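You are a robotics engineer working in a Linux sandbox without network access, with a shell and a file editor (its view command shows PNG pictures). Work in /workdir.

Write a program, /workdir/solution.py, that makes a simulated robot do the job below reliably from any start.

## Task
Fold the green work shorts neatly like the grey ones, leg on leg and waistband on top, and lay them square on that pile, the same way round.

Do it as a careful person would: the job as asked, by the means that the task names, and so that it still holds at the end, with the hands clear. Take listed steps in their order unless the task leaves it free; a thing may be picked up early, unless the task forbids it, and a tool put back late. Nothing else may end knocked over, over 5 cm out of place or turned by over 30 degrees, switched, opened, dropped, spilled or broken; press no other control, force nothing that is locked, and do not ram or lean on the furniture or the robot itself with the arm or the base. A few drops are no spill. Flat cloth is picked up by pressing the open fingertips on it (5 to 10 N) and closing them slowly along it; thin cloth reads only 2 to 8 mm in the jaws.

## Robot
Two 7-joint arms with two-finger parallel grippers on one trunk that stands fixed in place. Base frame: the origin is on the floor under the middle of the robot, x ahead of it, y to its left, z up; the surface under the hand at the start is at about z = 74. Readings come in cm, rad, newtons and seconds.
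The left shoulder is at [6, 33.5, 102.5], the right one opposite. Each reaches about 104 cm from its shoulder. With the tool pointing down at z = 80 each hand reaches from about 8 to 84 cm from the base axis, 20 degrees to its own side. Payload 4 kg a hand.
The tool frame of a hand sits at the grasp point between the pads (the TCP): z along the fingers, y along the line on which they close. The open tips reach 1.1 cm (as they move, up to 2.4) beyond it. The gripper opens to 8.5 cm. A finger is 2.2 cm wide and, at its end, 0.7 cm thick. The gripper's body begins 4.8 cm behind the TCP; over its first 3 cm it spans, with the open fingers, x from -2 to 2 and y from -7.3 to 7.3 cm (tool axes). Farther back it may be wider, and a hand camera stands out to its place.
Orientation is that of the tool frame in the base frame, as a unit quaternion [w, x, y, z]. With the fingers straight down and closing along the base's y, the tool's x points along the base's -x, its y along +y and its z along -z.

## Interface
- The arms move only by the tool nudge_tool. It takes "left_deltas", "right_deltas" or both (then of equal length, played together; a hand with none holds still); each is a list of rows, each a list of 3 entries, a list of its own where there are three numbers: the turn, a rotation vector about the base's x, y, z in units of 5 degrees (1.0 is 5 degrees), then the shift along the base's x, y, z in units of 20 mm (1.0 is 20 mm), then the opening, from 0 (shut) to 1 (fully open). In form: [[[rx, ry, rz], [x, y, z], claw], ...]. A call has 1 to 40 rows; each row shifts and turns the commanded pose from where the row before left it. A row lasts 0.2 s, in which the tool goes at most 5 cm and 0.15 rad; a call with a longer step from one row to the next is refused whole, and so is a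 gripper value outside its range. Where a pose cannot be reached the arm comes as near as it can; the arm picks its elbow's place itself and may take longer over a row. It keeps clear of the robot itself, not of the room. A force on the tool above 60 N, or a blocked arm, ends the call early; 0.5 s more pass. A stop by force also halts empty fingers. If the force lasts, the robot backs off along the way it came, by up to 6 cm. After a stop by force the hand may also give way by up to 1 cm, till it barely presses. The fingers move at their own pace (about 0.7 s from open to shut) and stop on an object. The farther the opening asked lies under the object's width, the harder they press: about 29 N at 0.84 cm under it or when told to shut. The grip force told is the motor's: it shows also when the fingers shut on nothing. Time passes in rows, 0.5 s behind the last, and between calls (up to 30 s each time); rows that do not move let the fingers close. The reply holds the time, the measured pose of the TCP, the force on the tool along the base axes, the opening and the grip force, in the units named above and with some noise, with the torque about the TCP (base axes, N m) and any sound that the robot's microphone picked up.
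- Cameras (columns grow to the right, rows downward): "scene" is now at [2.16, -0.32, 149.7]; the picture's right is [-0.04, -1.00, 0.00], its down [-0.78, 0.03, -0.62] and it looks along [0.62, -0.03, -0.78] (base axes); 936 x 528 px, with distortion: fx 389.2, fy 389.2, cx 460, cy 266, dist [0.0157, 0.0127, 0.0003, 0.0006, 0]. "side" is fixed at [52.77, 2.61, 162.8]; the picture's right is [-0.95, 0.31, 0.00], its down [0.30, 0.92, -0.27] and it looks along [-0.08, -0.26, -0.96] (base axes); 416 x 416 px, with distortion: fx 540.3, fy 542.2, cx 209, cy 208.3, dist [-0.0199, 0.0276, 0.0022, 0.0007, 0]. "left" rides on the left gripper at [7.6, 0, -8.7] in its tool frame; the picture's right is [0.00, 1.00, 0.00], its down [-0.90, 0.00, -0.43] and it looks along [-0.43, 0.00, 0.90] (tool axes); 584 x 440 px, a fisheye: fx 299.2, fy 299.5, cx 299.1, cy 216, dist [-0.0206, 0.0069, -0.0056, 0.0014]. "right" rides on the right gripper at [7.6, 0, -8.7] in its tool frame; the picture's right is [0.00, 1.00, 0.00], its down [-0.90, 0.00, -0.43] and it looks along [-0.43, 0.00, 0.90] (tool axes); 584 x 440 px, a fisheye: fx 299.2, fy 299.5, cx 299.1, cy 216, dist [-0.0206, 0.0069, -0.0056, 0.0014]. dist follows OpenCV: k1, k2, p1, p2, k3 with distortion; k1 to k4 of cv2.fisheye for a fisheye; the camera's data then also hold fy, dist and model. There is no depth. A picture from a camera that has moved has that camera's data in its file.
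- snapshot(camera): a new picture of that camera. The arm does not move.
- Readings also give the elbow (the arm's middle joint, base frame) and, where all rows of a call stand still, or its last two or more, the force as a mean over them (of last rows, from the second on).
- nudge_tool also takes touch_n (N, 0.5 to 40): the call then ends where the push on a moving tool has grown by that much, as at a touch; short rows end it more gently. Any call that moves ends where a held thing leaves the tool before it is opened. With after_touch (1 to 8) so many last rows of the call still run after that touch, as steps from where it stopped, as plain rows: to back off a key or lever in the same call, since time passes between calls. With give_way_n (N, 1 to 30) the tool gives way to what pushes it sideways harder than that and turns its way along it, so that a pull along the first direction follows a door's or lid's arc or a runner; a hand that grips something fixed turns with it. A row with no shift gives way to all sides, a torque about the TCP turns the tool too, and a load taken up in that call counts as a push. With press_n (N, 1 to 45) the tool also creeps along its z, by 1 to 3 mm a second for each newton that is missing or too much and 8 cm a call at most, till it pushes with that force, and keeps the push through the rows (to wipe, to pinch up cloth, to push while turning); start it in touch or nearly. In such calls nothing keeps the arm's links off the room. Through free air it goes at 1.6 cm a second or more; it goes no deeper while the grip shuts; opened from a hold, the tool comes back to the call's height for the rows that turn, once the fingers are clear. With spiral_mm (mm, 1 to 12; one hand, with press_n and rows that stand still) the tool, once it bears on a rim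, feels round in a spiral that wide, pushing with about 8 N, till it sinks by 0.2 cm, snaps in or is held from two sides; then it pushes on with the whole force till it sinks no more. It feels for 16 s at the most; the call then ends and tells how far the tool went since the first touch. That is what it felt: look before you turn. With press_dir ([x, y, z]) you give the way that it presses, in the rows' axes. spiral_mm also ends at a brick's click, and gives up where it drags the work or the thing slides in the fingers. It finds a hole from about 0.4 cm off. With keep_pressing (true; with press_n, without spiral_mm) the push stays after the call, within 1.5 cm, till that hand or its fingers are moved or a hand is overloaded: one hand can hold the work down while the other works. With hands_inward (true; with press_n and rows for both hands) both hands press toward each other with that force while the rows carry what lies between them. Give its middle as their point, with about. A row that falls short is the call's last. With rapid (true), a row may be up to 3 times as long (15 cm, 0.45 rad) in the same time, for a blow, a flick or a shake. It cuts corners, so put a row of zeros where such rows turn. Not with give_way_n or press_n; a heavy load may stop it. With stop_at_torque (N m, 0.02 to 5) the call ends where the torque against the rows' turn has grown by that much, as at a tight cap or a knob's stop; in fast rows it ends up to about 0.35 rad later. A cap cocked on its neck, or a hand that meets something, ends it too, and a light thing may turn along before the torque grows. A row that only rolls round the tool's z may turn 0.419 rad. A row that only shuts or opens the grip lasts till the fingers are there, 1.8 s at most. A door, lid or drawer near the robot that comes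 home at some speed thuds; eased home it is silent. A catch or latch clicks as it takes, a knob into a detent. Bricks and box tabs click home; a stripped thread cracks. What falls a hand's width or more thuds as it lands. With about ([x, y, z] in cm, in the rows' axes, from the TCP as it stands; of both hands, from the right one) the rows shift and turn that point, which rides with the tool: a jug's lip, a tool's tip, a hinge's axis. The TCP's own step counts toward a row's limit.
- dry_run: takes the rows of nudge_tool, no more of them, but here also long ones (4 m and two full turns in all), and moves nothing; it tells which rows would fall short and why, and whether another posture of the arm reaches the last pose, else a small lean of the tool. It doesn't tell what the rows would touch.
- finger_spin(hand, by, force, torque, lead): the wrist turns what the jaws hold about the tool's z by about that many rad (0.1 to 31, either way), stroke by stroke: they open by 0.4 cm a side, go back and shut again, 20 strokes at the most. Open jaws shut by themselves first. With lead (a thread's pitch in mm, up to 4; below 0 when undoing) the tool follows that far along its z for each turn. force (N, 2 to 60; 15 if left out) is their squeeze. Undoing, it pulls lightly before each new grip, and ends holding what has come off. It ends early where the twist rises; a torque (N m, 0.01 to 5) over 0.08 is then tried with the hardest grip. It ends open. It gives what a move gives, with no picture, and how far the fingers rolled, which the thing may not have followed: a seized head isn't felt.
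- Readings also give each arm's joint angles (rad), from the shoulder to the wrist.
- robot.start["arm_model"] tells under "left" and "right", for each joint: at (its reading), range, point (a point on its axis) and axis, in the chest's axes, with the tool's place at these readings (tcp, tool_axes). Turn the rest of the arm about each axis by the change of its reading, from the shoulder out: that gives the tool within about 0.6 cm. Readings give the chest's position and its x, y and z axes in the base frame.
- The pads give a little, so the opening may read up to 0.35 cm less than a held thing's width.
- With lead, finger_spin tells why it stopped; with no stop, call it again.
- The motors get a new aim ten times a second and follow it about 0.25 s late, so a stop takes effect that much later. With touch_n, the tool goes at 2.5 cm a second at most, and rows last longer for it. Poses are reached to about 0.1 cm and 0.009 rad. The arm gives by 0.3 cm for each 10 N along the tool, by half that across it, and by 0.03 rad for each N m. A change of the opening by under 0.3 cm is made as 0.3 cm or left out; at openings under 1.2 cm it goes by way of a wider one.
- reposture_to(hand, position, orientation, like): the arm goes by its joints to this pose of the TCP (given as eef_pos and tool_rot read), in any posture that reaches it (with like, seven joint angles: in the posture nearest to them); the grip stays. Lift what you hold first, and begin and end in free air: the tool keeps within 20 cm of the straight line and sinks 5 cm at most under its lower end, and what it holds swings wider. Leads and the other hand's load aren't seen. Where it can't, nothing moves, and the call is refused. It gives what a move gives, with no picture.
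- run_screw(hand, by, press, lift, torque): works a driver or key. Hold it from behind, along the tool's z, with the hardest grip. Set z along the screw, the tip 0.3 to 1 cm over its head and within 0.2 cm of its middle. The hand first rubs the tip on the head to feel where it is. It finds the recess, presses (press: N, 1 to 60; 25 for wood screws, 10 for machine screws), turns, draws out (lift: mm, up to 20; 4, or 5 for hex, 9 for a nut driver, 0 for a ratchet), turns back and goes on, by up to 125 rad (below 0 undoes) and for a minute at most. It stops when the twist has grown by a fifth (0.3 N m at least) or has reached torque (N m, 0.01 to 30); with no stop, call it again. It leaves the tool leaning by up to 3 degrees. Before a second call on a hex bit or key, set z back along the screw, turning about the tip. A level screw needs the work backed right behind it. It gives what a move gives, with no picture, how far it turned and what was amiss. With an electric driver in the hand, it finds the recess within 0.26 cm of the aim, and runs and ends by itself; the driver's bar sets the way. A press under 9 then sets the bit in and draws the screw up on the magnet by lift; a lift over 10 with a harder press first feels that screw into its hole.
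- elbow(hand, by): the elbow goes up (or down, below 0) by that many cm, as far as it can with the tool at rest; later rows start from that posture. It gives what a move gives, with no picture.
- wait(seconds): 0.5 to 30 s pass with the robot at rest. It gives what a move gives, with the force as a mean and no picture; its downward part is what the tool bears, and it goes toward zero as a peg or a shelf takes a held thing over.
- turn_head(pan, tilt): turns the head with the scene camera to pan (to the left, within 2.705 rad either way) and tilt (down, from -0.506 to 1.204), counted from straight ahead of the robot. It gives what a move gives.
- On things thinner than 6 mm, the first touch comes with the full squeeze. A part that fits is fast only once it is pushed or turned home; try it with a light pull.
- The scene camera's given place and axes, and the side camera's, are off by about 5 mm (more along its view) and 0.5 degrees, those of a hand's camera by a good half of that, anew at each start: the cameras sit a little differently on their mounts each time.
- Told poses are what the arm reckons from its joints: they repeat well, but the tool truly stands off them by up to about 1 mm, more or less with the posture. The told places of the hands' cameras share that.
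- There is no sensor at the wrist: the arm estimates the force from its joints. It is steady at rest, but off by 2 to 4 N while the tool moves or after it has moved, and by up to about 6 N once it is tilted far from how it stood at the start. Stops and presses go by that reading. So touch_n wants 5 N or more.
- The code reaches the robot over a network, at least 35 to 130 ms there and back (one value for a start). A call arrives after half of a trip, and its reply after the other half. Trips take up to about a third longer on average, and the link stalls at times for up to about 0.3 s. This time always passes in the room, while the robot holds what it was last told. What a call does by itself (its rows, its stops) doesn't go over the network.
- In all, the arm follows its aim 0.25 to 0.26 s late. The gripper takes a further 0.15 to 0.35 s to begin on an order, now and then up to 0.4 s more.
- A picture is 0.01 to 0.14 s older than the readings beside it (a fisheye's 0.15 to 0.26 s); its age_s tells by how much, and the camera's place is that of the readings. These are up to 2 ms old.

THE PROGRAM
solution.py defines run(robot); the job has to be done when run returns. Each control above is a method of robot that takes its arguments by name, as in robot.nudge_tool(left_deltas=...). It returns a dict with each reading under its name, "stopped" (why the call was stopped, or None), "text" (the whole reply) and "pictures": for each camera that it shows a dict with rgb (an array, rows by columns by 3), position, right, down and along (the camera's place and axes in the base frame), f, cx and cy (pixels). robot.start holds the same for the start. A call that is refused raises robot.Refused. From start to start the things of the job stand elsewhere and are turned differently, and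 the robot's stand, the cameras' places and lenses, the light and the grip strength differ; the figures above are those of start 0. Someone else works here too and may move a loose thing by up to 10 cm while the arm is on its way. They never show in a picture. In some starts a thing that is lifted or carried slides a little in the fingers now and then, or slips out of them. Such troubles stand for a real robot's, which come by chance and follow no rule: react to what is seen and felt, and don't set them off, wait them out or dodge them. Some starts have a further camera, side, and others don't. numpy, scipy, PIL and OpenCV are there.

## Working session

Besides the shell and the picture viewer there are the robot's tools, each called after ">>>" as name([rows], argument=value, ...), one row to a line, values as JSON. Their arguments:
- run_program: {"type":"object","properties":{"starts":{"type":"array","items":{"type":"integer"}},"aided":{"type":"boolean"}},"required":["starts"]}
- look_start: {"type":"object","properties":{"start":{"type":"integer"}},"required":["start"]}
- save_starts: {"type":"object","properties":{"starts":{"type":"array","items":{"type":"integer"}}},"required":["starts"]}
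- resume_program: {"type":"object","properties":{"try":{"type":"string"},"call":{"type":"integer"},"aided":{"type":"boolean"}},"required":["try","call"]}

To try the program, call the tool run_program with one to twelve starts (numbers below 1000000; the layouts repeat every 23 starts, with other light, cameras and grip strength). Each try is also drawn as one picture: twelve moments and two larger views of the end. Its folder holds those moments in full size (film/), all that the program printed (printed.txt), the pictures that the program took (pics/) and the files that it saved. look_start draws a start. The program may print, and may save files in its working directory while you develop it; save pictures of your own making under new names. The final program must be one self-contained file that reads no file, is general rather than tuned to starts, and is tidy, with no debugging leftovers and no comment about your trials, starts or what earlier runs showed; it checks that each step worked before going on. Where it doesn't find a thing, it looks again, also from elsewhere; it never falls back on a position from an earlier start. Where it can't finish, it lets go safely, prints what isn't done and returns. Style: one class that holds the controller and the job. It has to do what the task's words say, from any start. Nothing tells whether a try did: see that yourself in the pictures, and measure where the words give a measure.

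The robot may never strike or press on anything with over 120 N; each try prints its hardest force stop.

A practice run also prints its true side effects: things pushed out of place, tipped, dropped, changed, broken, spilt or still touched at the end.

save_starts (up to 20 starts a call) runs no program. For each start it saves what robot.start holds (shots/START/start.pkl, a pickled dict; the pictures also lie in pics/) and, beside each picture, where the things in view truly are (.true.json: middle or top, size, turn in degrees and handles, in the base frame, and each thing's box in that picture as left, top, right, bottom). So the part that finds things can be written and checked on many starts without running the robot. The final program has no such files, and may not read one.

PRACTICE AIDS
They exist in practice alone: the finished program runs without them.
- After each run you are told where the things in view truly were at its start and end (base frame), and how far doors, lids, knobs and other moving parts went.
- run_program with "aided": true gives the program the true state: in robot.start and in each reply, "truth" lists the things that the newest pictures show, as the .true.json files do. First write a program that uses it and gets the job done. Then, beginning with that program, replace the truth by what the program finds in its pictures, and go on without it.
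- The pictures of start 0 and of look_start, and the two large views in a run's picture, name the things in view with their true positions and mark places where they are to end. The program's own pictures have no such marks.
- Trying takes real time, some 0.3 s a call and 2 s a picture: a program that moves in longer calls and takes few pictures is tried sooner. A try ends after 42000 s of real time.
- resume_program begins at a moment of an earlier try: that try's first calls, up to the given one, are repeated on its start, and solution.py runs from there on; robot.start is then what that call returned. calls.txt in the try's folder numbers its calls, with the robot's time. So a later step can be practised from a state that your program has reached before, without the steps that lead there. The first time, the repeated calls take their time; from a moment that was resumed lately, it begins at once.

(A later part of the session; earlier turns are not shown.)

```bash
cd /workdir; ls; ls dev | head -100; wc -l dev/src/*.py
```

```text
__pycache__
dev
out
pics
runs
shots
solution.py
start0
a.py
arms.py
cnt
cnt_e17
cnt_e18
cnt_e21
col.py
core.py
crop.py
e1.py
e10.py
e11.py
e12.py
e13.py
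e14.py
e15.py
e16.py
e17.py
e18.py
e19.py
e2.py
e20.py
e21.py
e22.py
e23.py
e3.py
e4.py
e5.py
e6.py
e7.py
e8.py
e9.py
ed.py
fin.py
fn.sh
frames.py
full.py
geo.py
grips.py
lg.sh
lib.py
mk.sh
mk2.sh
mock.py
mock_shapes.py
mont.py
pile.py
press.py
raw.py
sheet.py
sil.py
src
src_v1
src_v2
src_v3
src_v4
src_v5
t_cls.py
t_col.py
t_des.py
t_fin.py
t_flat.py
t_gap.py
t_lay.py
t_len.py
t_low.py
t_mid.py
t_opt.py
t_survey.py
t_tab.py
tables.pkl
top.py
tt.py
v.sh
wrap.py
x1.py
x2.py
x3.py
x4.py
x5.py
x6.py
x7.py
x_des.py
x_mid.py
x_one.py
z.py
   95 dev/src/00_head.py
  357 dev/src/10_motion.py
  184 dev/src/20_sight.py
  206 dev/src/30_spread.py
  175 dev/src/40_fold.py
   45 dev/src/90_job.py
 1062 total
```

```bash
cd /workdir; cat dev/src/00_head.py dev/src/10_motion.py
```

```text
"""Fold the green shorts like the grey ones and lay them square on their pile.

Lengths are in cm and angles in degrees, in the robot's base frame unless a name says otherwise.
"""
import collections
import contextlib
import itertools

import cv2
import numpy as np
from scipy.ndimage import map_coordinates
from scipy.optimize import least_squares
from scipy.spatial import cKDTree
from scipy.spatial.transform import Rotation

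HANDS = ("left", "right")
OTHER = {"left": "right", "right": "left"}
SIDE = {"left": 1, "right": -1}
SHOULDER = {"left": np.array([6.0, 33.5, 102.5]), "right": np.array([6.0, -33.5, 102.5])}
UPPER_ARM, FOREARM = 42.0, 31.4
ARM = 72.7                      # longest way from shoulder to wrist that is used
WRIST_TO_TIP = 33.35            # wrist centre to the shut fingertips
TCP_TO_TIP = 2.4
JAW = 8.5                       # widest opening
TABLE = 74.0                    # height of the table top
PILE = 77.2                     # height of the top of the pile
TRANSIT = 88.0                  # fingertips at this height pass over everything on the tables
SEAM = 44.0                     # span of hands that hold a side seam straight
DIAGONAL = 65.0                 # the most that the shorts hang down from one hand
WIDE = 8.0                      # opening from which a pinch gathers both legs
INSET = 2.3                     # way from the centre fold to the left hand's pinch
PATIENCE = 1500.0               # seconds after which the job is given up
CELL = 0.2                      # grid of the close top views
VIEW_CELL = 0.5                 # grid of the views of the whole table and of hanging cloth

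# One leg of the shorts as (way down from the waist, way out from the centre seam).
LEG = np.array([[0, 0], [0, 18.3], [4, 18.6], [14, 23.6], [26, 27.6], [34, 28.8], [45.5, 29.6], [45.5, 5], [30, 0]])
CORNER = {"left": LEG[1], "right": LEG[6]}      # the ends of the side seam, by the hand that takes them
LANDING = [[15, 23], [29, -21]]                 # where those of the lower leg come to lie, from the crease


class ShortsFolder:
    """Controller and job.

    A pose is [x, y, z, heading, lean x, lean y]: the place of the shut fingertips, the direction
    in which the hand's camera stands out (the jaws close across it) and the way the fingers lean.
    A frame is (origin, yaw). A shape is the top view of a piece of cloth (see shape_of).
    """

    def __init__(self, robot):
        self.robot = robot
        self.reading = robot.start
        self.heading = {hand: self.away(hand, self.reading[hand + "_eef_pos"])
                        - side * np.degrees(self.reading[hand + "_joint angles"][6]) for hand, side in SIDE.items()}
        self.opening = {hand: JAW for hand in HANDS}
        self.held = {}              # direction of the cloth in each hand's jaws from its heading; newest grip last
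        self.table = None           # frame at the table's near left corner
        self.table_width = None
        self.pile = None            # measures of the pile (see measure_parcel)
        self.work = None            # frame on the free part of the table, square to it
        self.crease = None          # frame at the middle of the line on which leg is to be folded onto leg
        self.leg = None             # frame at the middle of the waist, with the first axis down the legs
        self.allowance = np.zeros(3)        # ahead, aside and yaw by which to aim off the pile, after a miss
        self.gaze = None
        self.fallback = self.take_corner    # the step to go back to after a setback with empty hands
        self.misses = 0             # setbacks since the last good grip
        self.tries = collections.Counter()      # how often each step has been begun

    # ---------------------------------------------------------------- geometry

    @staticmethod
    def unit(angle):
        return np.array([np.cos(np.radians(angle)), np.sin(np.radians(angle))])

    @staticmethod
    def bearing(vector):
        return float(np.degrees(np.arctan2(vector[1], vector[0])))

    @staticmethod
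    def wrap(angle, about=0.0):
        return (angle - about + 180) % 360 - 180 + about

    def out_of(self, frame, points):
        """Base coordinates of points given in a frame."""
        origin, yaw = frame
        return origin + np.asarray(points, float) @ np.array([self.unit(yaw), self.unit(yaw + 90)])

    def into(self, frame, points):
        """A frame's coordinates of points given in the base frame."""
        origin, yaw = frame
        return (np.asarray(points, float)[..., :2] - origin) @ np.array([self.unit(yaw), self.unit(yaw + 90)]).T

    def spot(self, frame, ahead, aside, height):
        return np.array([*self.out_of(frame, [ahead, aside]), height])

    # ------------------------------------------------------------------ motion

    @staticmethod
    def tilt_of(pose):
        return Rotation.from_rotvec(np.radians([pose[5], -pose[4], 0]))

    def turn_of(self, pose):
        return self.tilt_of(pose) * Rotation.from_euler("xz", [180, pose[3]], degrees=True)

    def axis_of(self, pose):
        return self.tilt_of(pose).apply([0, 0, -1])

    def pose_now(self, hand):
        w, x, y, z = self.reading[hand + "_tool_rot"]
        turn = Rotation.from_quat([x, y, z, w])
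        axis = turn.apply([0, 0, 1])
        lean = np.degrees(np.arccos(np.clip(-axis[2], -1, 1))) * self.unit(self.bearing(axis))
        pose = np.array([*(self.reading[hand + "_eef_pos"] + TCP_TO_TIP * axis), 0, *lean])
        pose[3] = self.wrap(self.bearing((self.tilt_of(pose).inv() * turn).apply([1, 0, 0])), self.heading[hand])
        return pose

    def away(self, hand, point):
        """Direction from a hand's shoulder to a point."""
        return self.bearing(np.asarray(point)[:2] - SHOULDER[hand][:2])

    @staticmethod
    def strain(hand, point, axes):
        """How awkward it is for an arm to have its fingertips at a point, for each direction of the fingers."""
        wrists = np.asarray(point) - WRIST_TO_TIP * axes - SHOULDER[hand]
        span = np.linalg.norm(wrists, axis=1)
        at_wrist, at_shoulder = (np.arccos(np.clip((span ** 2 + near ** 2 - far ** 2) / (2 * span * near), -1, 1))
                                 for near, far in ((FOREARM, UPPER_ARM), (UPPER_ARM, FOREARM)))
        bend = np.degrees(np.arccos(np.clip((axes * wrists).sum(1) / span, -1, 1)) - at_wrist)
        steep = np.degrees(np.arcsin(wrists[:, 2] / span) + at_shoulder) - 78       # the elbow would flip over the shoulder
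        cost = 4 * steep.clip(0) + 8 * (span - ARM + 1.9).clip(0) + 2 * (15 - bend).clip(0)
        return np.where((span > ARM) | (span < 27) | (bend > 83) | (bend < 6), np.inf, cost)

    def least_lean(self, hand, point, direction, preferred=0.0):
        """The lean toward a direction, nearest to the preferred one, that reaches a point; or None."""
        leans = np.arange(-60.0, 100.0)
        axes = np.column_stack([np.outer(np.sin(np.radians(leans)), self.unit(direction)), -np.cos(np.radians(leans))])
        cost = abs(leans - preferred) + self.strain(hand, point, axes)
        return leans[cost.argmin()] if cost.min() < np.inf else None

    def in_reach(self, hand, point, most=85.0):
        lean = self.least_lean(hand, point, self.away(hand, point))
        return lean is not None and lean <= most

    def pose_at(self, hand, point, heading, preferred=0.0):
        """The most upright pose in reach at a point."""
        direction = self.away(hand, point)
        lean = self.least_lean(hand, point, direction, preferred)
        if lean is None:
            raise RuntimeError(f"the {hand} hand cannot reach {np.round(point).tolist()}")
        return np.array([*point, heading, *(lean * self.unit(direction))])

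    def pose_on(self, hand, point, heading, give=90.0, preferred=0.0, reverse=0.0):
        """A pose with both fingertips level at a point, near a heading or (at a cost) its reverse: as
        far points need a lean, and that only goes across the jaws, the heading may give way."""
        direction, options = self.away(hand, point), []
        for change, flip in itertools.product(np.arange(-give, give + 1, 5.0), (0, 1)):
            turned = self.wrap(heading + change + 180 * flip, direction)
            lean = self.least_lean(hand, point, turned, preferred) if abs(turned - direction) < 110 else None
            if lean is not None and -35 <= lean <= 58:
                pose = np.array([*point, turned, *(lean * self.unit(turned))])
                pose[2] += 1.1 * abs(np.sin(np.radians(lean)))
                if self.clear_of_room(pose):
                    options.append((abs(lean - preferred) + 0.7 * abs(change) + 0.02 * abs(turned - direction) + reverse * flip, pose))
        if not options:
            raise RuntimeError(f"the {hand} hand cannot get at {np.round(point).tolist()}")
        return min(options, key=lambda option: option[0])[1]

    def skeleton(self, hand, pose):
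        """Points along the middle of an arm with its elbow up, and how far its wrist is bent down or aside."""
        shoulder, axis = SHOULDER[hand], self.axis_of(pose)
        wrist = pose[:3] - WRIST_TO_TIP * axis
        span = np.linalg.norm(wrist - shoulder)
        pitch = (np.arcsin((wrist[2] - shoulder[2]) / span)
                 + np.arccos(min(1, (span ** 2 + UPPER_ARM ** 2 - FOREARM ** 2) / (2 * span * UPPER_ARM))))
        elbow = shoulder + UPPER_ARM * np.array([*np.cos(pitch) * self.unit(self.away(hand, wrist)), np.sin(pitch)])
        forearm = (wrist - elbow) / FOREARM
        bent_up = axis[2] > forearm[2] and abs(self.wrap(self.bearing(axis) - self.bearing(forearm))) < 25
        return (np.vstack([np.linspace(a, b, 12) for a, b in ((shoulder, elbow), (elbow, wrist), (wrist, pose[:3]))]),
                np.degrees(np.arccos(min(1, axis @ forearm))) * (-1 if bent_up else 1))

    @staticmethod
    def gap(arm, other):
        return np.linalg.norm(arm[:, None] - other, axis=2).min()

    def roomiest(self, options):
        """Of poses for each hand, given as (cost, pose), the pair that best keeps the arms apart
        and the wrists bent: a straight wrist makes the elbow swing."""
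        def cost(pair):
            (left_cost, left_arm, _), (right_cost, right_arm, _) = pair
            return left_cost + right_cost + 40 * max(0, 15.5 - self.gap(left_arm, right_arm))

        rated = [[(own + 0.5 * np.linalg.norm(pose[4:]) + 5 * max(0, 34 - bend), arm, pose)
                  for own, pose in options[hand] for arm, bend in [self.skeleton(hand, pose)]] for hand in HANDS]
        return {hand: pose for hand, (*_, pose) in zip(HANDS, min(itertools.product(*rated), key=cost))}

    def clear_of_room(self, pose):
        """Whether the hand stays off the wall on the right and off the higher, crowded table on the left."""
        body = [[x, y, z] for x, half, depths in ((2, 7.3, (-7, -10)), (-2, 7.3, (-7, -10)), (10, 4.5, (-10, -13)),
                                                 (-4.5, 4.5, (-12, -20)), (0, 5, (0,)))
                for y in (-half, half) for z in depths]
        points = pose[:3] + self.turn_of(pose).apply(body)
        aside = self.into(self.table, points)[:, 1]
        return bool(((aside < 0) | (points[:, 2] > TRANSIT - 1)).all() and aside.min() > -self.table_width)

    def nudge(self, rows, **options):
        try:
            self.reading = self.robot.nudge_tool(**{hand + "_deltas": part for hand, part in rows.items()}, **options)
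        except self.robot.Refused as refusal:
            raise RuntimeError(f"a move was refused: {refusal}") from None
        for hand in rows:
            self.heading[hand] = self.pose_now(hand)[3]

    def move(self, paths, pace=4.7, rest=0, **options):
        """Take hands through poses, in step with each other, at most so many cm a row."""
        paths = {hand: np.atleast_2d(path) for hand, path in paths.items()}
        tracks = {hand: [self.pose_now(hand)] for hand in paths}
        for index, stride in enumerate(np.broadcast_to(pace, len(next(iter(paths.values()))))):
            count = 1
            for hand, path in paths.items():
                change = path[index] - tracks[hand][-1]
                lean = np.linalg.norm(change[4:])
                turn = np.radians(np.hypot(abs(change[3]) + 0.5 * lean, lean))
                count = max(count, (np.linalg.norm(change[:3]) + TCP_TO_TIP * np.radians(lean)) / stride, turn / 0.14)
            for hand, path in paths.items():
                tracks[hand] += [self.drawn_in(hand, pose) for pose in np.linspace(tracks[hand][-1], path[index], int(np.ceil(count)) + 1)[1:]]
        tracks = {hand: track + track[-1:] * rest for hand, track in tracks.items()}
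        done, stops, length = 0, 0, len(next(iter(tracks.values()))) - 1
        while done < length:
            last = length if length - done <= 40 else done + 20
            self.heading.update({hand: track[last][3] for hand, track in tracks.items()})
            self.nudge({hand: self.rows_of(hand, track[done:last + 1]) for hand, track in tracks.items()}, **options)
            self.check_hold()
            misses = np.max([np.linalg.norm(np.array(track)[done:last + 1, :3] - self.pose_now(hand)[:3], axis=1)
                             for hand, track in tracks.items()], axis=0)
            if self.reading["stopped"] and "touch_n" in options:
                return
            reached = last if misses[-1] < 1.5 else done + int(misses.argmin())
            stops += bool(self.reading["stopped"])
            hit = self.reading["stopped"] and "arm was blocked;" not in self.reading["stopped"]      # a bare block is a lagging joint
            if hit or stops > 1 or reached == done or misses.min() > 5:
                raise RuntimeError(f"a move fell {misses[-1]:.0f} cm short ({self.reading['stopped']})")
            done = reached
            if done < last:
                length += 1
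                for hand, track in tracks.items():
                    self.heading[hand] = track[done][3]
                    track[done:done + 1] = np.linspace(self.pose_now(hand), track[done + 1], 3)[:2]

    def drawn_in(self, hand, pose):
        """A pose on the way, moved toward the shoulder if it is out of reach."""
        wrist = pose[:3] - WRIST_TO_TIP * self.axis_of(pose) - SHOULDER[hand]
        return pose - np.r_[wrist * max(0, 1 - ARM / np.linalg.norm(wrist)), 0, 0, 0]

    def rows_of(self, hand, track):
        turns = [self.turn_of(pose) for pose in track]
        places = [pose[:3] - TCP_TO_TIP * self.axis_of(pose) for pose in track]
        return [[(np.degrees((turns[i + 1] * turns[i].inv()).as_rotvec()) / 5).tolist(),
                 ((places[i + 1] - places[i]) / 2).tolist(), self.opening[hand] / JAW] for i in range(len(track) - 1)]

    def stay(self, hands, rows=1, **options):
        """Rows without motion, in which the jaws go to their opening or the hands press."""
        self.nudge({hand: [[[0, 0, 0], [0, 0, 0], self.opening[hand] / JAW]] * rows for hand in hands}, **options)

    def check_hold(self):
        empty = [hand for hand in self.held if self.reading[hand + "_finger_gap"] < 0.09]
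        for hand in empty:
            del self.held[hand]
        if empty:
            raise RuntimeError(f"the {empty[0]} hand has no cloth")

    @staticmethod
    def raised(pose, by):
        return pose + np.array([0, 0, by, 0, 0, 0])

    def travel(self, goals):
        """Take empty hands to poses, rising first where they are low."""
        paths = {}
        for hand, goal in goals.items():
            now = self.pose_now(hand)
            far = np.linalg.norm(goal[:2] - now[:2]) > 12
            paths[hand] = [self.raised(now, max(0, (TRANSIT if far else min(goal[2], TRANSIT)) - now[2])), goal]
        self.move(paths)

    def release(self, hands, opening=5.0):
        self.opening.update({hand: opening for hand in hands})
        for hand in hands:
            self.held.pop(hand, None)
        self.stay(hands)

    def lift(self, by):
        self.move({hand: self.raised(self.pose_now(hand), by) for hand in self.held})

    def park(self):
        """Put the empty hands beside the place of work, out of the head camera's way."""
        points = {hand: self.spot(self.work, 2, 43 * SIDE[hand], 100) for hand in HANDS if hand not in self.held}
        goals = {hand: self.pose_at(hand, point, self.away(hand, point)) for hand, point in points.items()
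                 if np.linalg.norm(self.pose_now(hand)[:3] - point) > 3}
        if goals:
            self.travel(goals)
            self.untwist(goals)

    def untwist(self, hands):
        """Bring arms whose elbow has gone over or round the shoulder back to the plain posture."""
        for hand in hands:
            joints, place = self.reading[hand + "_joint angles"], self.reading[hand + "_eef_pos"]
            if joints[1] < 0 or abs(joints[2]) > 1.7 or abs(joints[4]) > 1.7:
                away = self.away(hand, place)
                first, last = -SIDE[hand] * np.radians([away, self.heading[hand] - away])
                try:
                    self.reading = self.robot.reposture_to(hand=hand, position=place, orientation=self.reading[hand + "_tool_rot"],
                                                           like=[float(first), 0.3, 0.0, 1.7, 0.0, 1.2, float(last)])
                except self.robot.Refused:
                    pass

    def look(self, name):
        """A camera's picture and data, with a mask of where its own fingers don't block its view."""
        camera = dict(self.robot.snapshot(camera=name)["pictures"][name])
        camera["clear"] = np.ones(camera["rgb"].shape[:2], np.uint8)
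        if name in HANDS:
            pose, inner = self.pose_now(name), self.reading[name + "_finger_gap"] / 2 - 0.3
            for spans in (((-1.3, 1.3), (inner, inner + 2.2), (0.2, -4)), ((-1.3, 1.3), (-inner, -inner - 2.2), (0.2, -4)),
                          ((-2, 2), (inner, 7.5), (-4, -7)), ((-2, 2), (-inner, -7.5), (-4, -7)), ((-2, 2), (-8, 8), (-6.5, -9))):
                corners = pose[:3] + self.turn_of(pose).apply(list(itertools.product(*spans)))
                cv2.fillConvexPoly(camera["clear"], cv2.convexHull(np.int32(self.project(camera, corners))), 0)
        return camera

    def turn_head(self, point):
        if self.gaze is None or np.linalg.norm(self.gaze - point) > 8:
            self.gaze = np.array(point)
            self.reading = self.robot.turn_head(pan=float(np.radians(self.bearing(point))),
                                                tilt=float(min(1.2, np.arctan2(149 - point[2], np.hypot(*point[:2])))))

    def overview(self, height=TABLE + 0.6):
        """The shorts as the head camera sees them."""
        for ahead, aside in ((20, -5), (25, -35), (45, 10)):
            middle = self.spot(self.work, ahead, aside, TABLE)
            self.turn_head(middle)
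            shape = self.shape_of(self.look("scene"), "green", middle, 65, height)
            if shape and shape["area"] > 100:
                return shape
        raise RuntimeError("the shorts are not in sight")

    def viewpoint(self, hand, point, heading, distance):
        """The most upright pose from which the hand's camera has a point in plain view."""
        options = []
        for lean in range(-45, 70, 3):
            pose = np.array([0, 0, 0, heading, *(lean * self.unit(self.away(hand, point)))])
            pose[:3] = point - self.turn_of(pose).apply([7.6 - 0.17 * distance, 0, distance - 11.1])
            strain = self.strain(hand, pose[:3], self.axis_of(pose)[None])[0] if self.clear_of_room(pose) else np.inf
            options.append((abs(lean - 6) + strain, pose))
        cost, pose = min(options, key=lambda option: option[0])
        if cost == np.inf:
            raise RuntimeError(f"the {hand} hand cannot look at {np.round(point).tolist()}")
        return pose

    def inspect(self, hand, colour, point, height, heading=None, radius=34):
        """A piece of cloth as a hand's camera sees it from above."""
        self.travel({hand: self.viewpoint(hand, [*point, height], self.away(hand, point) if heading is None else heading, 37)})
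        shape = self.shape_of(self.look(hand), colour, point, radius, height)
        if shape is None and colour == "green":
            raise RuntimeError("the shorts are not where they were")
        return shape

    # ------------------------------------------------------------------- grips

    @staticmethod
    def shortening(opening):
        """How much shorter the fingers are at an opening than when shut."""
        return TCP_TO_TIP + 3.28 - np.sqrt(5.72 ** 2 - (opening / 2 - 0.55) ** 2)

    def ground(self, point):
        """Height of what the fingers would land on at a point."""
        ahead, aside = self.into(self.pile["frame"], point)
        return PILE if -3 < ahead < self.pile["length"] + 3 and -3 < -aside < self.pile["width"] + 3 else TABLE

    def touch_pose(self, hand, point, heading, opening, height, **limits):
        """The pose in which open fingertips are at a height over the ground at a point."""
        pose = self.pose_on(hand, [*point, self.ground(point) + height], heading, **limits)
        pose[2] += self.shortening(opening) * self.axis_of(pose)[2]
        return pose

    def hover_over(self, pose):
        return self.raised(pose + np.r_[-10 * self.axis_of(pose), 0, 0, 0], 4)

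    def shut_on_cloth(self, poses, press=7.0):
        """Press open fingertips down and close them along the cloth."""
        self.move(poses, pace=4)
        self.stay(poses, 3 if max(pose[2] for pose in poses.values()) < PILE else 12, press_n=press, press_dir=[0, 0, -1])
        self.opening.update({hand: 0.0 for hand in poses})
        self.stay(poses, press_n=press, press_dir=[0, 0, -1])

    def pinch_tips(self, tips, opening=5.0, inside=1.6, **limits):
        """Take tips of the cloth, given for each hand as (point, way inward), after a close look."""
        def pose_for(hand, heading=None, give=90.0):
            point, inward = tips[hand]
            pose = self.touch_pose(hand, point + inside * self.unit(inward), inward + 180 if heading is None else heading,
                                   opening, 0.7, give=give, **limits)
            if any(self.gap(self.skeleton(hand, pose)[0], self.skeleton(other, self.pose_now(other))[0]) < 12 for other in self.held):
                raise RuntimeError("the tip of the cloth lies too near the other arm")
            return pose

        self.opening.update({hand: opening for hand in tips})
        unsure = list(tips)
        for _ in range(3):
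            self.travel({hand: self.hover_over(pose_for(hand)) for hand in unsure})
            expected = {hand: tips[hand][0] for hand in unsure}
            tips.update({hand: self.tip_of(self.close_view(hand, point, 18), near=point, within=11) for hand, point in expected.items()})
            self.note("tip", *[x for hand in unsure for x in (expected[hand], *tips[hand])])
            unsure = [hand for hand in unsure if np.linalg.norm(tips[hand][0] - expected[hand]) > 3.5]
            if not unsure:
                break
        poses = {hand: pose_for(hand) for hand in tips}
        poses.update({hand: pose_for(hand, self.heading[hand], 30) for hand in tips if abs(poses[hand][3] - self.heading[hand]) > 60})
        self.move({hand: self.raised(pose, 5) for hand, pose in poses.items()})
        self.shut_on_cloth(poses)
        self.held.update({hand: tips[hand][1] - pose[3] for hand, pose in poses.items()})
        self.check_hold()
        self.misses = 0

    def close_view(self, hand, point, radius):
        """The part of the shorts that a hand's camera sees around a point."""
        shape = self.shape_of(self.look(hand), "green", point, radius, self.ground(point) + 0.6)
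        if shape is None:
            raise RuntimeError("the cloth is not where it was")
        return shape

    def holding(self, hand, point, cloth, lean=0.0):
        """A pose at a point in which the cloth runs out of the jaws in a given direction."""
        direction = self.away(hand, point)
        heading = self.wrap(cloth - self.held[hand], self.wrap(self.heading[hand], direction))
        return self.pose_at(hand, point, float(np.clip(heading, direction - 125, direction + 125)), lean)

    def bar(self, frame, ahead, aside, height, span, rise=0.0):
        """Places for both hands, a span apart across a frame, the right one higher by a rise;
        they come back from a given distance ahead as far as their reach needs."""
        half = np.sqrt(span ** 2 - rise ** 2) / 2
        for shortened in np.arange(ahead, ahead - 60, -1.0):
            points = {hand: self.spot(frame, shortened, aside + side * half, height - side * rise / 2) for hand, side in SIDE.items()}
            if all(self.in_reach(hand, point) for hand, point in points.items()):
                return points
        raise RuntimeError("the hands cannot both reach the place")

    def carry(self, stations, back=0.0, **options):
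        """Move what both hands hold through places. The cloth leaves each pair of jaws toward the
        other hand, turned back toward the robot by a given angle."""
        poses = [self.roomiest({hand: [(0, self.holding(hand, points[hand], self.bearing(points[OTHER[hand]] - points[hand]) - side * back, lean))
                                       for lean in range(0, 41, 5)] for hand, side in SIDE.items()}) for points in stations]
        self.move({hand: [pair[hand] for pair in poses] for hand in HANDS}, **options)

    def span(self):
        return float(np.linalg.norm(self.pose_now("left")[:3] - self.pose_now("right")[:3]))
```

```bash
cd /workdir; cat dev/src/40_fold.py dev/src/90_job.py
```

```text
    # ----------------------------------------------------------------- folding

    def lay_leg(self):
        """Held by one side seam, the shorts hang open: swing the lower leg out and trail it on the
        table until it lies flat. Raising the hem first makes the waistband hang straight."""
        crease, (runway, far) = self.crease, self.runway(self.crease)
        self.carry([self.bar(self.work, 22, 0, 137, SEAM, 15)], back=80, rest=4)
        self.carry([self.bar(runway, far - 1, 0, 138, SEAM, 2), self.bar(runway, far - 2, 0, 129, SEAM),
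                    self.bar(runway, 0.7 * far, 0, 121, SEAM),
                    self.bar((self.out_of(runway, [18, 2]), crease[1] - 18), 0, 0, 106, SEAM, 4),
                    self.bar(crease, -9, 0, TABLE + 20, SEAM, 10)], back=80)
        self.leg = self.leg_between(*self.out_of(crease, LANDING))

    def turn_over(self):
        """Change to the corners of the other leg, which lie flat and can be taken by their very tips."""
        self.lay_leg()
        return self.take_seam

    def take_seam(self):
        """Put the held seam down, well in from the table's edge, and take the other one."""
        ahead = max(-4, 8 - self.into(self.table, self.out_of(self.crease, [0, 20]))[0])
        self.carry([self.bar((self.out_of(self.crease, [ahead, 20]), self.crease[1] + 13), 0, -20.5, TABLE + 4, 41)], back=80)
        self.release(HANDS)
        self.pinch_tips({hand: (self.out_of(self.leg, CORNER[hand]), self.crease[1] - 135 * side) for hand, side in SIDE.items()},
                        opening=4.6, inside=1.2, reverse=30)
        self.lift(4)
        self.note("span", self.span())
        return self.lay_again if abs(self.span() - SEAM - 1) < 3 else self.stretch

    def lay_again(self):
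        self.carry([self.bar((self.crease[0], self.crease[1] + 8), 14, 0, 100, SEAM, 8), self.bar(self.work, 20, 0, 122, SEAM, 12)], back=80)
        self.lay_leg()
        return self.fold_legs

    def leg_between(self, waist, hem):
        """The frame of a leg whose outer corners are at these points."""
        yaw = self.bearing(hem - waist) - self.bearing(LEG[6] - LEG[1])
        return self.out_of(((waist + hem) / 2, yaw), -(LEG[1] + LEG[6]) / 2), yaw

    def fold_legs(self):
        """Lay the held leg on the other, the waist corner first, so that the curved seam rolls out flat."""
        def go(left, right):
            self.move({hand: [self.holding(hand, self.spot(self.leg, down, out, TABLE + height), self.leg[1] - 90 + 45 * SIDE[hand])
                              for down, out, height in path] for hand, path in zip(HANDS, (left, right))}, pace=3)

        corners = {hand: self.out_of(self.leg, CORNER[hand]) for hand in HANDS}
        go([(1.5, 0, 14), (1, 5, 13), (1, 9, 12)], [(45, 0, 25), (44.5, 8, 22), (44, 17, 18)])
        shapes = {hand: self.close_view(hand, corners[hand], 30) for hand in HANDS}
        waist, hem = (self.tip_of(shapes[hand], near=corners[hand], within=12)[0] for hand in HANDS)
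        self.leg = self.leg_between(waist, hem)
        hem_line = self.depth_in(shapes["right"], self.out_of(self.leg, np.linspace(LEG[6], LEG[7], 7)[1:5]))
        self.note("close", self.into(self.crease, waist), self.into(self.crease, hem), np.linalg.norm(waist - hem), hem_line)
        if np.linalg.norm(waist - hem) < SEAM + 1 or hem_line.min() < -2.2:
            print("The lower leg doesn't lie flat.")
            return self.take_seam
        go([(1, 15.3, 6.5)] + [(1, 16.8, 1.6)] * 3, [(43.3, 25, 13), (39.5, 25.5, 11), (41, 27, 6), (44, 28, 1.6)])
        self.release(HANDS)
        self.fallback = self.check_legs
        return self.check_legs

    def check_legs(self):
        """See whether the legs lie on each other; if not, lift the upper one again."""
        self.park()
        self.measure_pile(self.out_of(self.pile["frame"], [12, -13]))
        shape = self.inspect("right", "green", self.out_of(self.leg, [24, 14]), TABLE + 0.7, self.leg[1] + 90)
        self.leg, depths = self.fit_leg(shape, self.leg)
        self.note("half", shape["area"], *[np.array([depth.min(), depth.max()]) for depth in depths])
        misfit = abs(np.hstack(depths)).max()
        if misfit < 2.3:
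            return self.take_middle
        print("The legs don't lie evenly on each other.")
        if misfit > 8:
            return self.take_corner
        self.pinch_tips({"left": (self.out_of(self.leg, LEG[1]), self.leg[1] - 45), "right": (self.out_of(self.leg, LEG[6]), self.leg[1] - 135)},
                        opening=4.0, inside=3.0, reverse=30)
        return self.stretch

    def take_middle(self):
        """Pinch both legs at each end of the line of the second fold; lifted there, they hang folded.
        To keep the arms apart the left hand turns rather than the right, which would twist the hems."""
        outward, options = self.leg[1] + 90, {hand: [] for hand in HANDS}
        points = dict(zip(HANDS, self.out_of(self.leg, [[self.pile["length"] - 1.1, INSET], [self.pile["length"] - 0.4, 25]])))
        for hand, turn, lean in itertools.product(HANDS, range(0, 61, 10), range(2, 51, 6)):
            with contextlib.suppress(RuntimeError):
                pose = self.touch_pose(hand, points[hand], outward - turn * SIDE[hand], WIDE, 6.0, give=0, preferred=lean, reverse=99)
                options[hand].append((turn ** 2 / (30 if hand == "left" else 2), pose))
        if not all(options.values()):
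            raise RuntimeError("the hands cannot get at the fold")
        poses = self.roomiest(options)
        self.note("middle", *[np.array([self.wrap(p[3] - outward), np.linalg.norm(p[4:]), self.skeleton(h, p)[1]]) for h, p in poses.items()])
        self.opening.update(left=WIDE, right=WIDE)
        for hand in reversed(HANDS):
            self.travel({hand: poses[hand]})
        self.shut_on_cloth({hand: self.raised(pose, -5) for hand, pose in poses.items()}, 8.0)
        self.held = {hand: outward + 90 * (SIDE[hand] - 1) - pose[3] for hand, pose in poses.items()}
        self.check_hold()
        return self.lay_on_pile

    def descent(self, span):
        """Places for both hands that trail the hanging fold onto the pile, waistband first, and drag
        it smooth. Where an arm is too short for the pile's far end, they come in at a slant and then
        swing square. Where the left one is too short even for that, they end left of the place, and
        the way that the right hand still has to pull the shorts is given too."""
        pile, aside = self.pile["frame"], -INSET - 0.7 - 0.035 * self.wrap(self.held["left"])
        ends = {"left": np.array([WIDE / 2 + 0.5, aside]), "right": np.array([WIDE / 2 + 0.3, aside - span])}
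        for hand, end in ends.items():      # a hand that leans out holds the fold behind its fingertips
            reach = end - self.into(pile, SHOULDER[hand])
            end[0] += 0.1 * reach[0] * max(0, 1 - ARM / np.linalg.norm(reach))
        square = self.bearing(ends["right"] - ends["left"]) + self.allowance[2]
        for pull, drag, slant in sorted(itertools.product(range(10), range(5, -5, -3), range(-30, 40, 2)),
                                        key=lambda choice: 10 * choice[0] - 2 * choice[1] + abs(choice[2])):
            stations = []
            for way, height, share in ((self.pile["length"] - 2 + drag, 24.3, 1), (max(19, 16 + drag), 16.5, 1), (8, 9.8, 1),
                                       (2.5, 5, 0.6), (0.5, 3.2, -0.1), (0, 2.3 + 0.02 * abs(slant), 0)):
                left = ends["left"] + self.allowance[:2] + [-0.15 * pull, 1.15 * pull] + way * self.unit(slant)
                right = left + span * self.unit(square + share * slant)
                stations.append({"left": self.spot(pile, *left, PILE + height), "right": self.spot(pile, *right, PILE + height)})
            if all(self.in_reach(hand, point, 70) for points in reversed(stations) for hand, point in points.items()):
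                self.note("swing", pull, drag, slant, *ends.values())
                return stations, pull
        raise RuntimeError("the pile is out of the hands' reach")

    def lay_on_pile(self):
        """Lift the fold, so that the shorts hang doubled, carry them over and lay them on the pile."""
        def on_the_way(share, height):
            place = start["left"][:2] + share * (stations[0]["left"] - start["left"])[:2]
            first, last = (self.bearing(ends["right"] - ends["left"]) for ends in (start, stations[0]))
            ridge = span * self.unit(first + share * self.wrap(last - first))
            return {"left": np.array([*place, height]), "right": np.array([*place + ridge, height])}

        start, span = {hand: self.pose_now(hand)[:3] for hand in HANDS}, self.span() - 1
        stations, pull = self.descent(span)
        self.lift(5)
        self.carry([on_the_way(*stage) for stage in ((0, 95), (0.2, 102), (0.5, 105), (0.75, 105), (1, 105))], pace=3.5, rest=3)
        cells = self.silhouette()
        self.note("parcel", cells[:, 0].max(), len(cells) / 4)
        if cells[:, 0].max() > self.pile["length"] + 5:
            raise RuntimeError("the fold has fallen open")
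        self.carry(stations, pace=3)
        if pull:
            self.release(["left"], 2.2)
            self.move({"right": self.pose_now("right") + np.r_[pull * self.unit(self.pile["frame"][1] - 90), 0, 0, 0, 0]}, pace=1)
        self.release(HANDS, 3.5)
        self.fallback = self.check_pile
        clear = {hand: self.hover_over(self.pose_now(hand)) for hand in HANDS}
        self.move({hand: self.pose_at(hand, pose[:3], pose[3], min(30, np.linalg.norm(pose[4:]))) for hand, pose in clear.items()})
        return self.check_pile

    def check_pile(self):
        """Measure how the shorts lie on the pile; begin again if they aren't neat and square on it."""
        pile = self.pile["frame"]
        self.park()
        self.opening["right"] = JAW
        shape = self.inspect("right", "green", self.out_of(pile, [13, -14]), PILE + 1.2, pile[1])
        parcel = self.measure_parcel(shape, pile[1])
        outline, own = self.into(pile, shape["edge"]), self.into(parcel["frame"], shape["edge"])
        edges = np.array([outline.min(0) - [0.1, -self.pile["width"] - 0.8], outline.max(0) - [self.pile["length"] + 0.8, 0.3]])
        sticking_out = max(-own[:, 0].min(), own[:, 1].max(), own[:, 0].max() - parcel["length"])
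        miss = np.array([*self.into(pile, parcel["frame"][0]) - [0.4, -0.4], self.wrap(parcel["frame"][1] - pile[1])])
        self.note("final", self.into(pile, parcel["frame"][0]), parcel["frame"][1] - pile[1], parcel["length"], parcel["width"], parcel["skew"],
                  "edges", edges, "out", sticking_out, shape["area"])
        faults = [fault for fault, found in (
            ("off the pile's edges", abs(edges).max() > 2.2),
            ("not the size of the grey ones", abs(edges[1] - edges[0]).max() > 2.4),
            ("not square", sticking_out > 1.5 or abs(parcel["skew"]) > 7),
            ("tucked under at the hems", self.depth_in(shape, self.out_of(parcel["frame"], [17, -26]))[0] < 0)) if found]
        if not faults:
            return None
        if self.reading["clock"] > PATIENCE - 400:
            print(f"Not done: the folded shorts are {' and '.join(faults)}.")
            return None
        print(f"The folded shorts are {' and '.join(faults)}.")
        self.allowance = np.clip(self.allowance - 0.5 * miss, [-2, -2, -6], [2, 2, 6])
        return self.take_corner

    # --------------------------------------------------------------------- job

    def note(self, *values):
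        pass

    def do(self, step):
        return step()

    def recover(self):
        """Go on from whatever the hands still hold."""
        self.misses += 1
        if self.crease is None:
            return self.survey
        empty = [hand for hand in HANDS if hand not in self.held]
        if empty:
            self.release(empty)
        for hand in empty:
            if self.pose_now(hand)[2] < TRANSIT:
                with contextlib.suppress(RuntimeError):
                    self.move({hand: self.hover_over(self.pose_now(hand))})
        if self.held:
            self.fallback = self.take_corner
            return self.take_lowest
        return self.fallback if self.misses < 3 else self.take_corner

    def run(self):
        step = self.survey
        while step and self.reading["clock"] < PATIENCE and self.misses < 8:
            self.tries[step.__name__] += 1
            try:
                step = self.do(step)
            except RuntimeError as trouble:
                print(f"Setback: {trouble}.")
                step = self.recover
        if step:
            print("Not done: the green shorts don't lie neatly folded on the pile.")
        for last in ([self.put_down] if self.held else []) + [lambda: self.release(HANDS)] + ([self.park] if self.work else []):
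            try:
                last()
            except RuntimeError as trouble:
                print(f"While letting go: {trouble}.")


def run(robot):
    ShortsFolder(robot).run()
```

```bash
cd /workdir; cat dev/src/20_sight.py
```

```text
    # ------------------------------------------------------------------- sight

    @staticmethod
    def project(camera, points):
        """Pixels at which a camera sees points."""
        offset = np.asarray(points, float) - np.asarray(camera["position"])
        x, y, z = (offset @ np.asarray(camera[axis]) for axis in ("right", "down", "along"))
        k = list(camera.get("dist", [0] * 5))
        if camera.get("model") == "fisheye":
            radius = np.maximum(np.hypot(x, y), 1e-9)
            angle = np.arctan2(radius, z)
            scale = angle * np.polyval([*k[3::-1], 1], angle ** 2) / radius
            u, v = x * scale, y * scale
        else:
            a, b = x / np.maximum(z, 1e-3), y / np.maximum(z, 1e-3)
            r2 = np.minimum(a * a + b * b, 9)
            scale = np.polyval([k[4], k[1], k[0], 1], r2)
            u = a * scale + 2 * k[2] * a * b + k[3] * (r2 + 2 * a * a)
            v = b * scale + k[2] * (r2 + 2 * b * b) + 2 * k[3] * a * b
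        return np.stack([camera["cx"] + camera["f"] * u, camera["cy"] + camera.get("fy", camera["f"]) * v], -1)

    @staticmethod
    def colours(camera):
        """Masks of table top, green and grey. A camera's colour cast shifts all hues alike, so the
        table's hue is found as the one from which the other two lie at their known distances."""
        red, green, blue = np.log(cv2.GaussianBlur(camera["rgb"].astype(np.float32), (0, 0), 1.0) + 2).transpose(2, 0, 1)
        tint, cool, lit = red + blue - 2 * green, blue - red, green > np.log(40)
        counts = np.histogram2d(tint[lit], cool[lit], 200, [[-1, 1], [-1, 1]])[0]
        common = np.log1p(cv2.GaussianBlur(counts, (0, 0), 2.0) / 10)
        score = (2 * common + np.roll(common, 25, 0) + np.roll(common, (-11, -21), (0, 1)))[76:99, 48:100]
        best = (np.array(np.unravel_index(score.argmax(), score.shape)) + [76.5, 48.5]) / 100 - 1
        tint, cool = tint - best[0], cool - best[1]
        beige = (abs(tint) < 0.06) & (abs(cool) < 0.08) & lit
        light = green - np.median(green[beige] if beige.any() else green)
        return {"table": beige & (light > -0.45),
                "green": (tint < -0.11) & (tint > -0.55) & (abs(cool) < 0.25) & (green > np.log(22)),
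                "grey": (tint > 0.02) & (cool > 0.11) & (light < 0.1)}

    def sample(self, camera, image, points):
        """An image's values at a grid of points in space."""
        pixels = np.clip(self.project(camera, points), -10, 1e4).astype(np.float32)
        return cv2.remap(image.astype(np.float32), pixels[..., 0], pixels[..., 1], cv2.INTER_LINEAR)

    def top_view(self, camera, image, corner, size, height, cell=CELL):
        """An image resampled on a level plane; rows run along x and columns along y from a corner."""
        steps = np.arange(0, size, cell)
        x, y = np.meshgrid(corner[0] + steps, corner[1] + steps, indexing="ij")
        return self.sample(camera, image, np.dstack([x, y, np.full_like(x, height)])), np.dstack([x, y])

    @staticmethod
    def largest(mask):
        """The largest blob of a mask, with its holes filled, and its outline as (row, column)."""
        mask = cv2.morphologyEx(mask.astype(np.uint8), cv2.MORPH_OPEN, np.ones((3, 3), np.uint8))
        outlines = cv2.findContours(mask, cv2.RETR_EXTERNAL, cv2.CHAIN_APPROX_NONE)[0]
        if not outlines:
            return mask, np.zeros((0, 2))
        outline = max(outlines, key=cv2.contourArea)
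        return cv2.drawContours(np.zeros_like(mask), [outline], -1, 1, -1), outline[:, 0, ::-1].astype(float)

    def shape_of(self, camera, colour, centre, radius, height):
        """Top view of the largest thing of a colour on the table around a centre, or None."""
        corner = np.asarray(centre[:2], float) - radius
        view, grid = self.top_view(camera, self.colours(camera)[colour], corner, 2 * radius, height)
        ahead, aside = self.into(self.table, grid).transpose(2, 0, 1)
        mask, outline = self.largest((view > 0.5) & (ahead > -3) & (aside < 0.5) & (aside > 2.5 - self.table_width))
        if mask.sum() * CELL ** 2 < 6:
            return None
        depth = cv2.distanceTransform(mask, cv2.DIST_L2, 5) - cv2.distanceTransform(1 - mask, cv2.DIST_L2, 5)
        hidden = np.uint8(self.top_view(camera, camera["clear"], corner, 2 * radius, height)[0] < 0.5)
        hidden[[0, -1]] = hidden[:, [0, -1]] = 1
        seen = cv2.dilate(hidden, np.ones((5, 5), np.uint8))[tuple(np.int32(outline).T)] == 0
        if seen.sum() < 10:
            return None
        return {"corner": corner, "cells": grid[mask > 0], "edge": corner + outline[seen] * CELL,
                "cover": grid[(mask | hidden) > 0], "area": mask.sum() * CELL ** 2,
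                "depth": cv2.GaussianBlur(np.float64(depth) * CELL, (0, 0), 1.0)}

    @staticmethod
    def depth_in(shape, points):
        """How far points lie inside a shape (below 0: outside)."""
        return map_coordinates(shape["depth"], ((np.atleast_2d(points) - shape["corner"]) / CELL).T, order=1, mode="nearest")

    def tip_of(self, shape, direction=None, near=None, within=np.inf):
        """A sharp tip of a shape as (point, way inward): the one that stands out in a direction,
        else the one near a point, else the sharpest of all."""
        edge, cells = shape["edge"], shape["cover"]
        around = cKDTree(cells)
        score = -30 * around.query_ball_point(edge, 2.9, return_length=True) * CELL ** 2 / (np.pi * 2.9 ** 2)
        if direction is not None:
            score += edge @ self.unit(direction)
        if near is not None:
            distance = np.linalg.norm(edge - near, axis=1)
            if distance.min() > within:
                raise RuntimeError("the cloth is not where it was")
            score -= np.where(distance > within, np.inf, 0.7 * distance * (direction is None))
        point = edge[score.argmax()]
        return point, self.bearing(cells[around.query_ball_point(point, 3.0)].mean(0) - point)

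    def silhouette(self):
        """The hanging shorts as the head camera sees them: cells as (way down from the hands, way
        to the left of their middle), in the upright plane through the hands."""
        hands = [hand for hand in HANDS if hand in self.held]
        tips = np.array([self.pose_now(hand)[:3] for hand in hands])
        middle = tips.mean(0)
        across = self.bearing(tips[0] - tips[1]) if len(tips) == 2 else self.bearing(middle) + 90
        self.turn_head(middle - [0, 0, 32])
        camera = self.look("scene")
        down, aside = np.meshgrid(np.arange(-4, 80, VIEW_CELL), np.arange(-45, 45, VIEW_CELL), indexing="ij")
        points = middle + np.dstack([aside[..., None] * self.unit(across), -down])
        mask, _ = self.largest(self.sample(camera, self.colours(camera)["green"], points) > 0.5)
        cells = np.column_stack([down[mask > 0], aside[mask > 0]])
        for hand, offset in zip(hands, (tips[:, :2] - middle[:2]) @ self.unit(across)):
            if (np.linalg.norm(cells - [0, offset], axis=1) < 40 / len(hands)).sum() * VIEW_CELL ** 2 < 15:
                del self.held[hand]
                raise RuntimeError(f"the shorts don't hang from the {hand} hand")
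        return cells

    def edge_line(self, points, direction):
        """Direction and one point of the straight line along which most of the points lie."""
        if len(points) < 10:
            raise RuntimeError("the folded shorts have no straight edge")
        dx, dy, x, y = cv2.fitLine(np.float32(points), cv2.DIST_HUBER, 0.3, 0.01, 0.01).ravel()
        return (self.bearing([dx, dy]) - direction + 90) % 180 - 90 + direction, np.array([x, y], float)

    def find_table(self, cameras):
        """Take the frame and width of the table under the green shorts from pictures; tell whether they show them."""
        corner = np.array([0.0, -130.0])
        top, green = np.max([[self.top_view(camera, masks[colour], corner, 240, TABLE, VIEW_CELL)[0] for colour in ("table", "green")]
                             for camera, masks in zip(cameras, map(self.colours, cameras))], axis=0) > 0.5
        solid, heap = (cv2.morphologyEx(np.uint8(mask), cv2.MORPH_OPEN, np.ones((11, 11), np.uint8)) for mask in (top | green, green))
        parts = cv2.connectedComponents(solid)[1]
        part = np.bincount(parts[self.largest(heap)[0] > 0], minlength=1).argmax()
        mask, outline = self.largest(parts == part)
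        if part == 0 or mask.sum() * VIEW_CELL ** 2 < 4000:
            return False
        edge = corner + outline * VIEW_CELL
        turns = np.arange(-45, 45, 0.5)
        piles = [sum((np.bincount(np.int32(axis - axis.min())) ** 2).sum() for axis in self.into((0, yaw), edge).T)
                 for yaw in turns]
        yaw = turns[np.argmax(piles)]
        ahead, aside = self.into((0, yaw), edge).T
        front = ahead < np.percentile(ahead, 3) + 80
        sides = []
        for values, within in ((ahead[front], 25), (-aside[front], 25), (aside, 8)):
            values = values[values < np.percentile(values, 2) + within]
            mode = values.min() + np.convolve(np.bincount(np.int32(values - values.min())), [1, 1]).argmax()
            on_line = values[abs(values - mode) < 2]
            if len(on_line) * VIEW_CELL < 45:
                return False
            sides.append(np.median(on_line))
        self.table = (self.out_of((0, yaw), [sides[0], -sides[1]]), yaw)
        self.table_width = -sides[1] - sides[2]
        return 90 < self.table_width < 110

    def measure_parcel(self, shape, yaw=None):
        """Measures of folded shorts: a frame at the corner where their two folds meet, with the
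        first axis toward the waistband, and their length and width. Without a yaw to start from,
        the gap between waistband and hems tells which way round they lie."""
        edge = shape["edge"]
        if yaw is None:
            yaw = min(cv2.minAreaRect(np.float32(edge))[2] + np.arange(4) * 90,
                      key=lambda turn: (edge @ self.unit(turn - 45)).max() - shape["cells"].mean(0) @ self.unit(turn - 45))
        for _ in range(3):
            ahead, aside = self.into((0, yaw), edge).T
            along, across = (ahead - ahead.min()) / np.ptp(ahead), (aside.max() - aside) / np.ptp(aside)
            side_yaw, side = self.edge_line(edge[(across < 0.25) & (abs(along - 0.5) < 0.36)], yaw)
            fold_yaw, fold = self.edge_line(edge[(along < 0.25) & (abs(across - 0.46) < 0.33)], yaw + 90)
            yaw = (side_yaw + fold_yaw - 90) / 2
        frame = (self.out_of((0, yaw), [fold @ self.unit(yaw), side @ self.unit(yaw + 90)]), self.wrap(yaw))
        ahead, aside = self.into(frame, edge).T
        band = (ahead > 0.7 * ahead.max()) & (aside < -2.5) & (aside > -14)
        return {"frame": frame, "length": float(np.median(ahead[band])) if band.any() else 0.0,
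                "width": float(-np.percentile(aside, 2)), "skew": fold_yaw - 90 - side_yaw}

    def fit_leg(self, shape, frame):
        """Fit one leg's outline to a shape, from a first guess of its frame. Gives the frame and,
        for each stretch of the outline, how far inside the shape its points lie."""
        stretches = [np.linspace(a, b, 3 + int(np.linalg.norm(a - b) / 1.5))[1:-1] for a, b in zip(LEG, np.roll(LEG, -1, 0))]
        points = np.vstack(stretches)
        fit = least_squares(lambda p: self.depth_in(shape, self.out_of((p[:2], p[2]), points)),
                            [*frame[0], frame[1]], loss="soft_l1", f_scale=0.5, x_scale=[1, 1, 2])
        frame = (fit.x[:2], fit.x[2])
        return frame, [self.depth_in(shape, self.out_of(frame, stretch)) for stretch in stretches]
```

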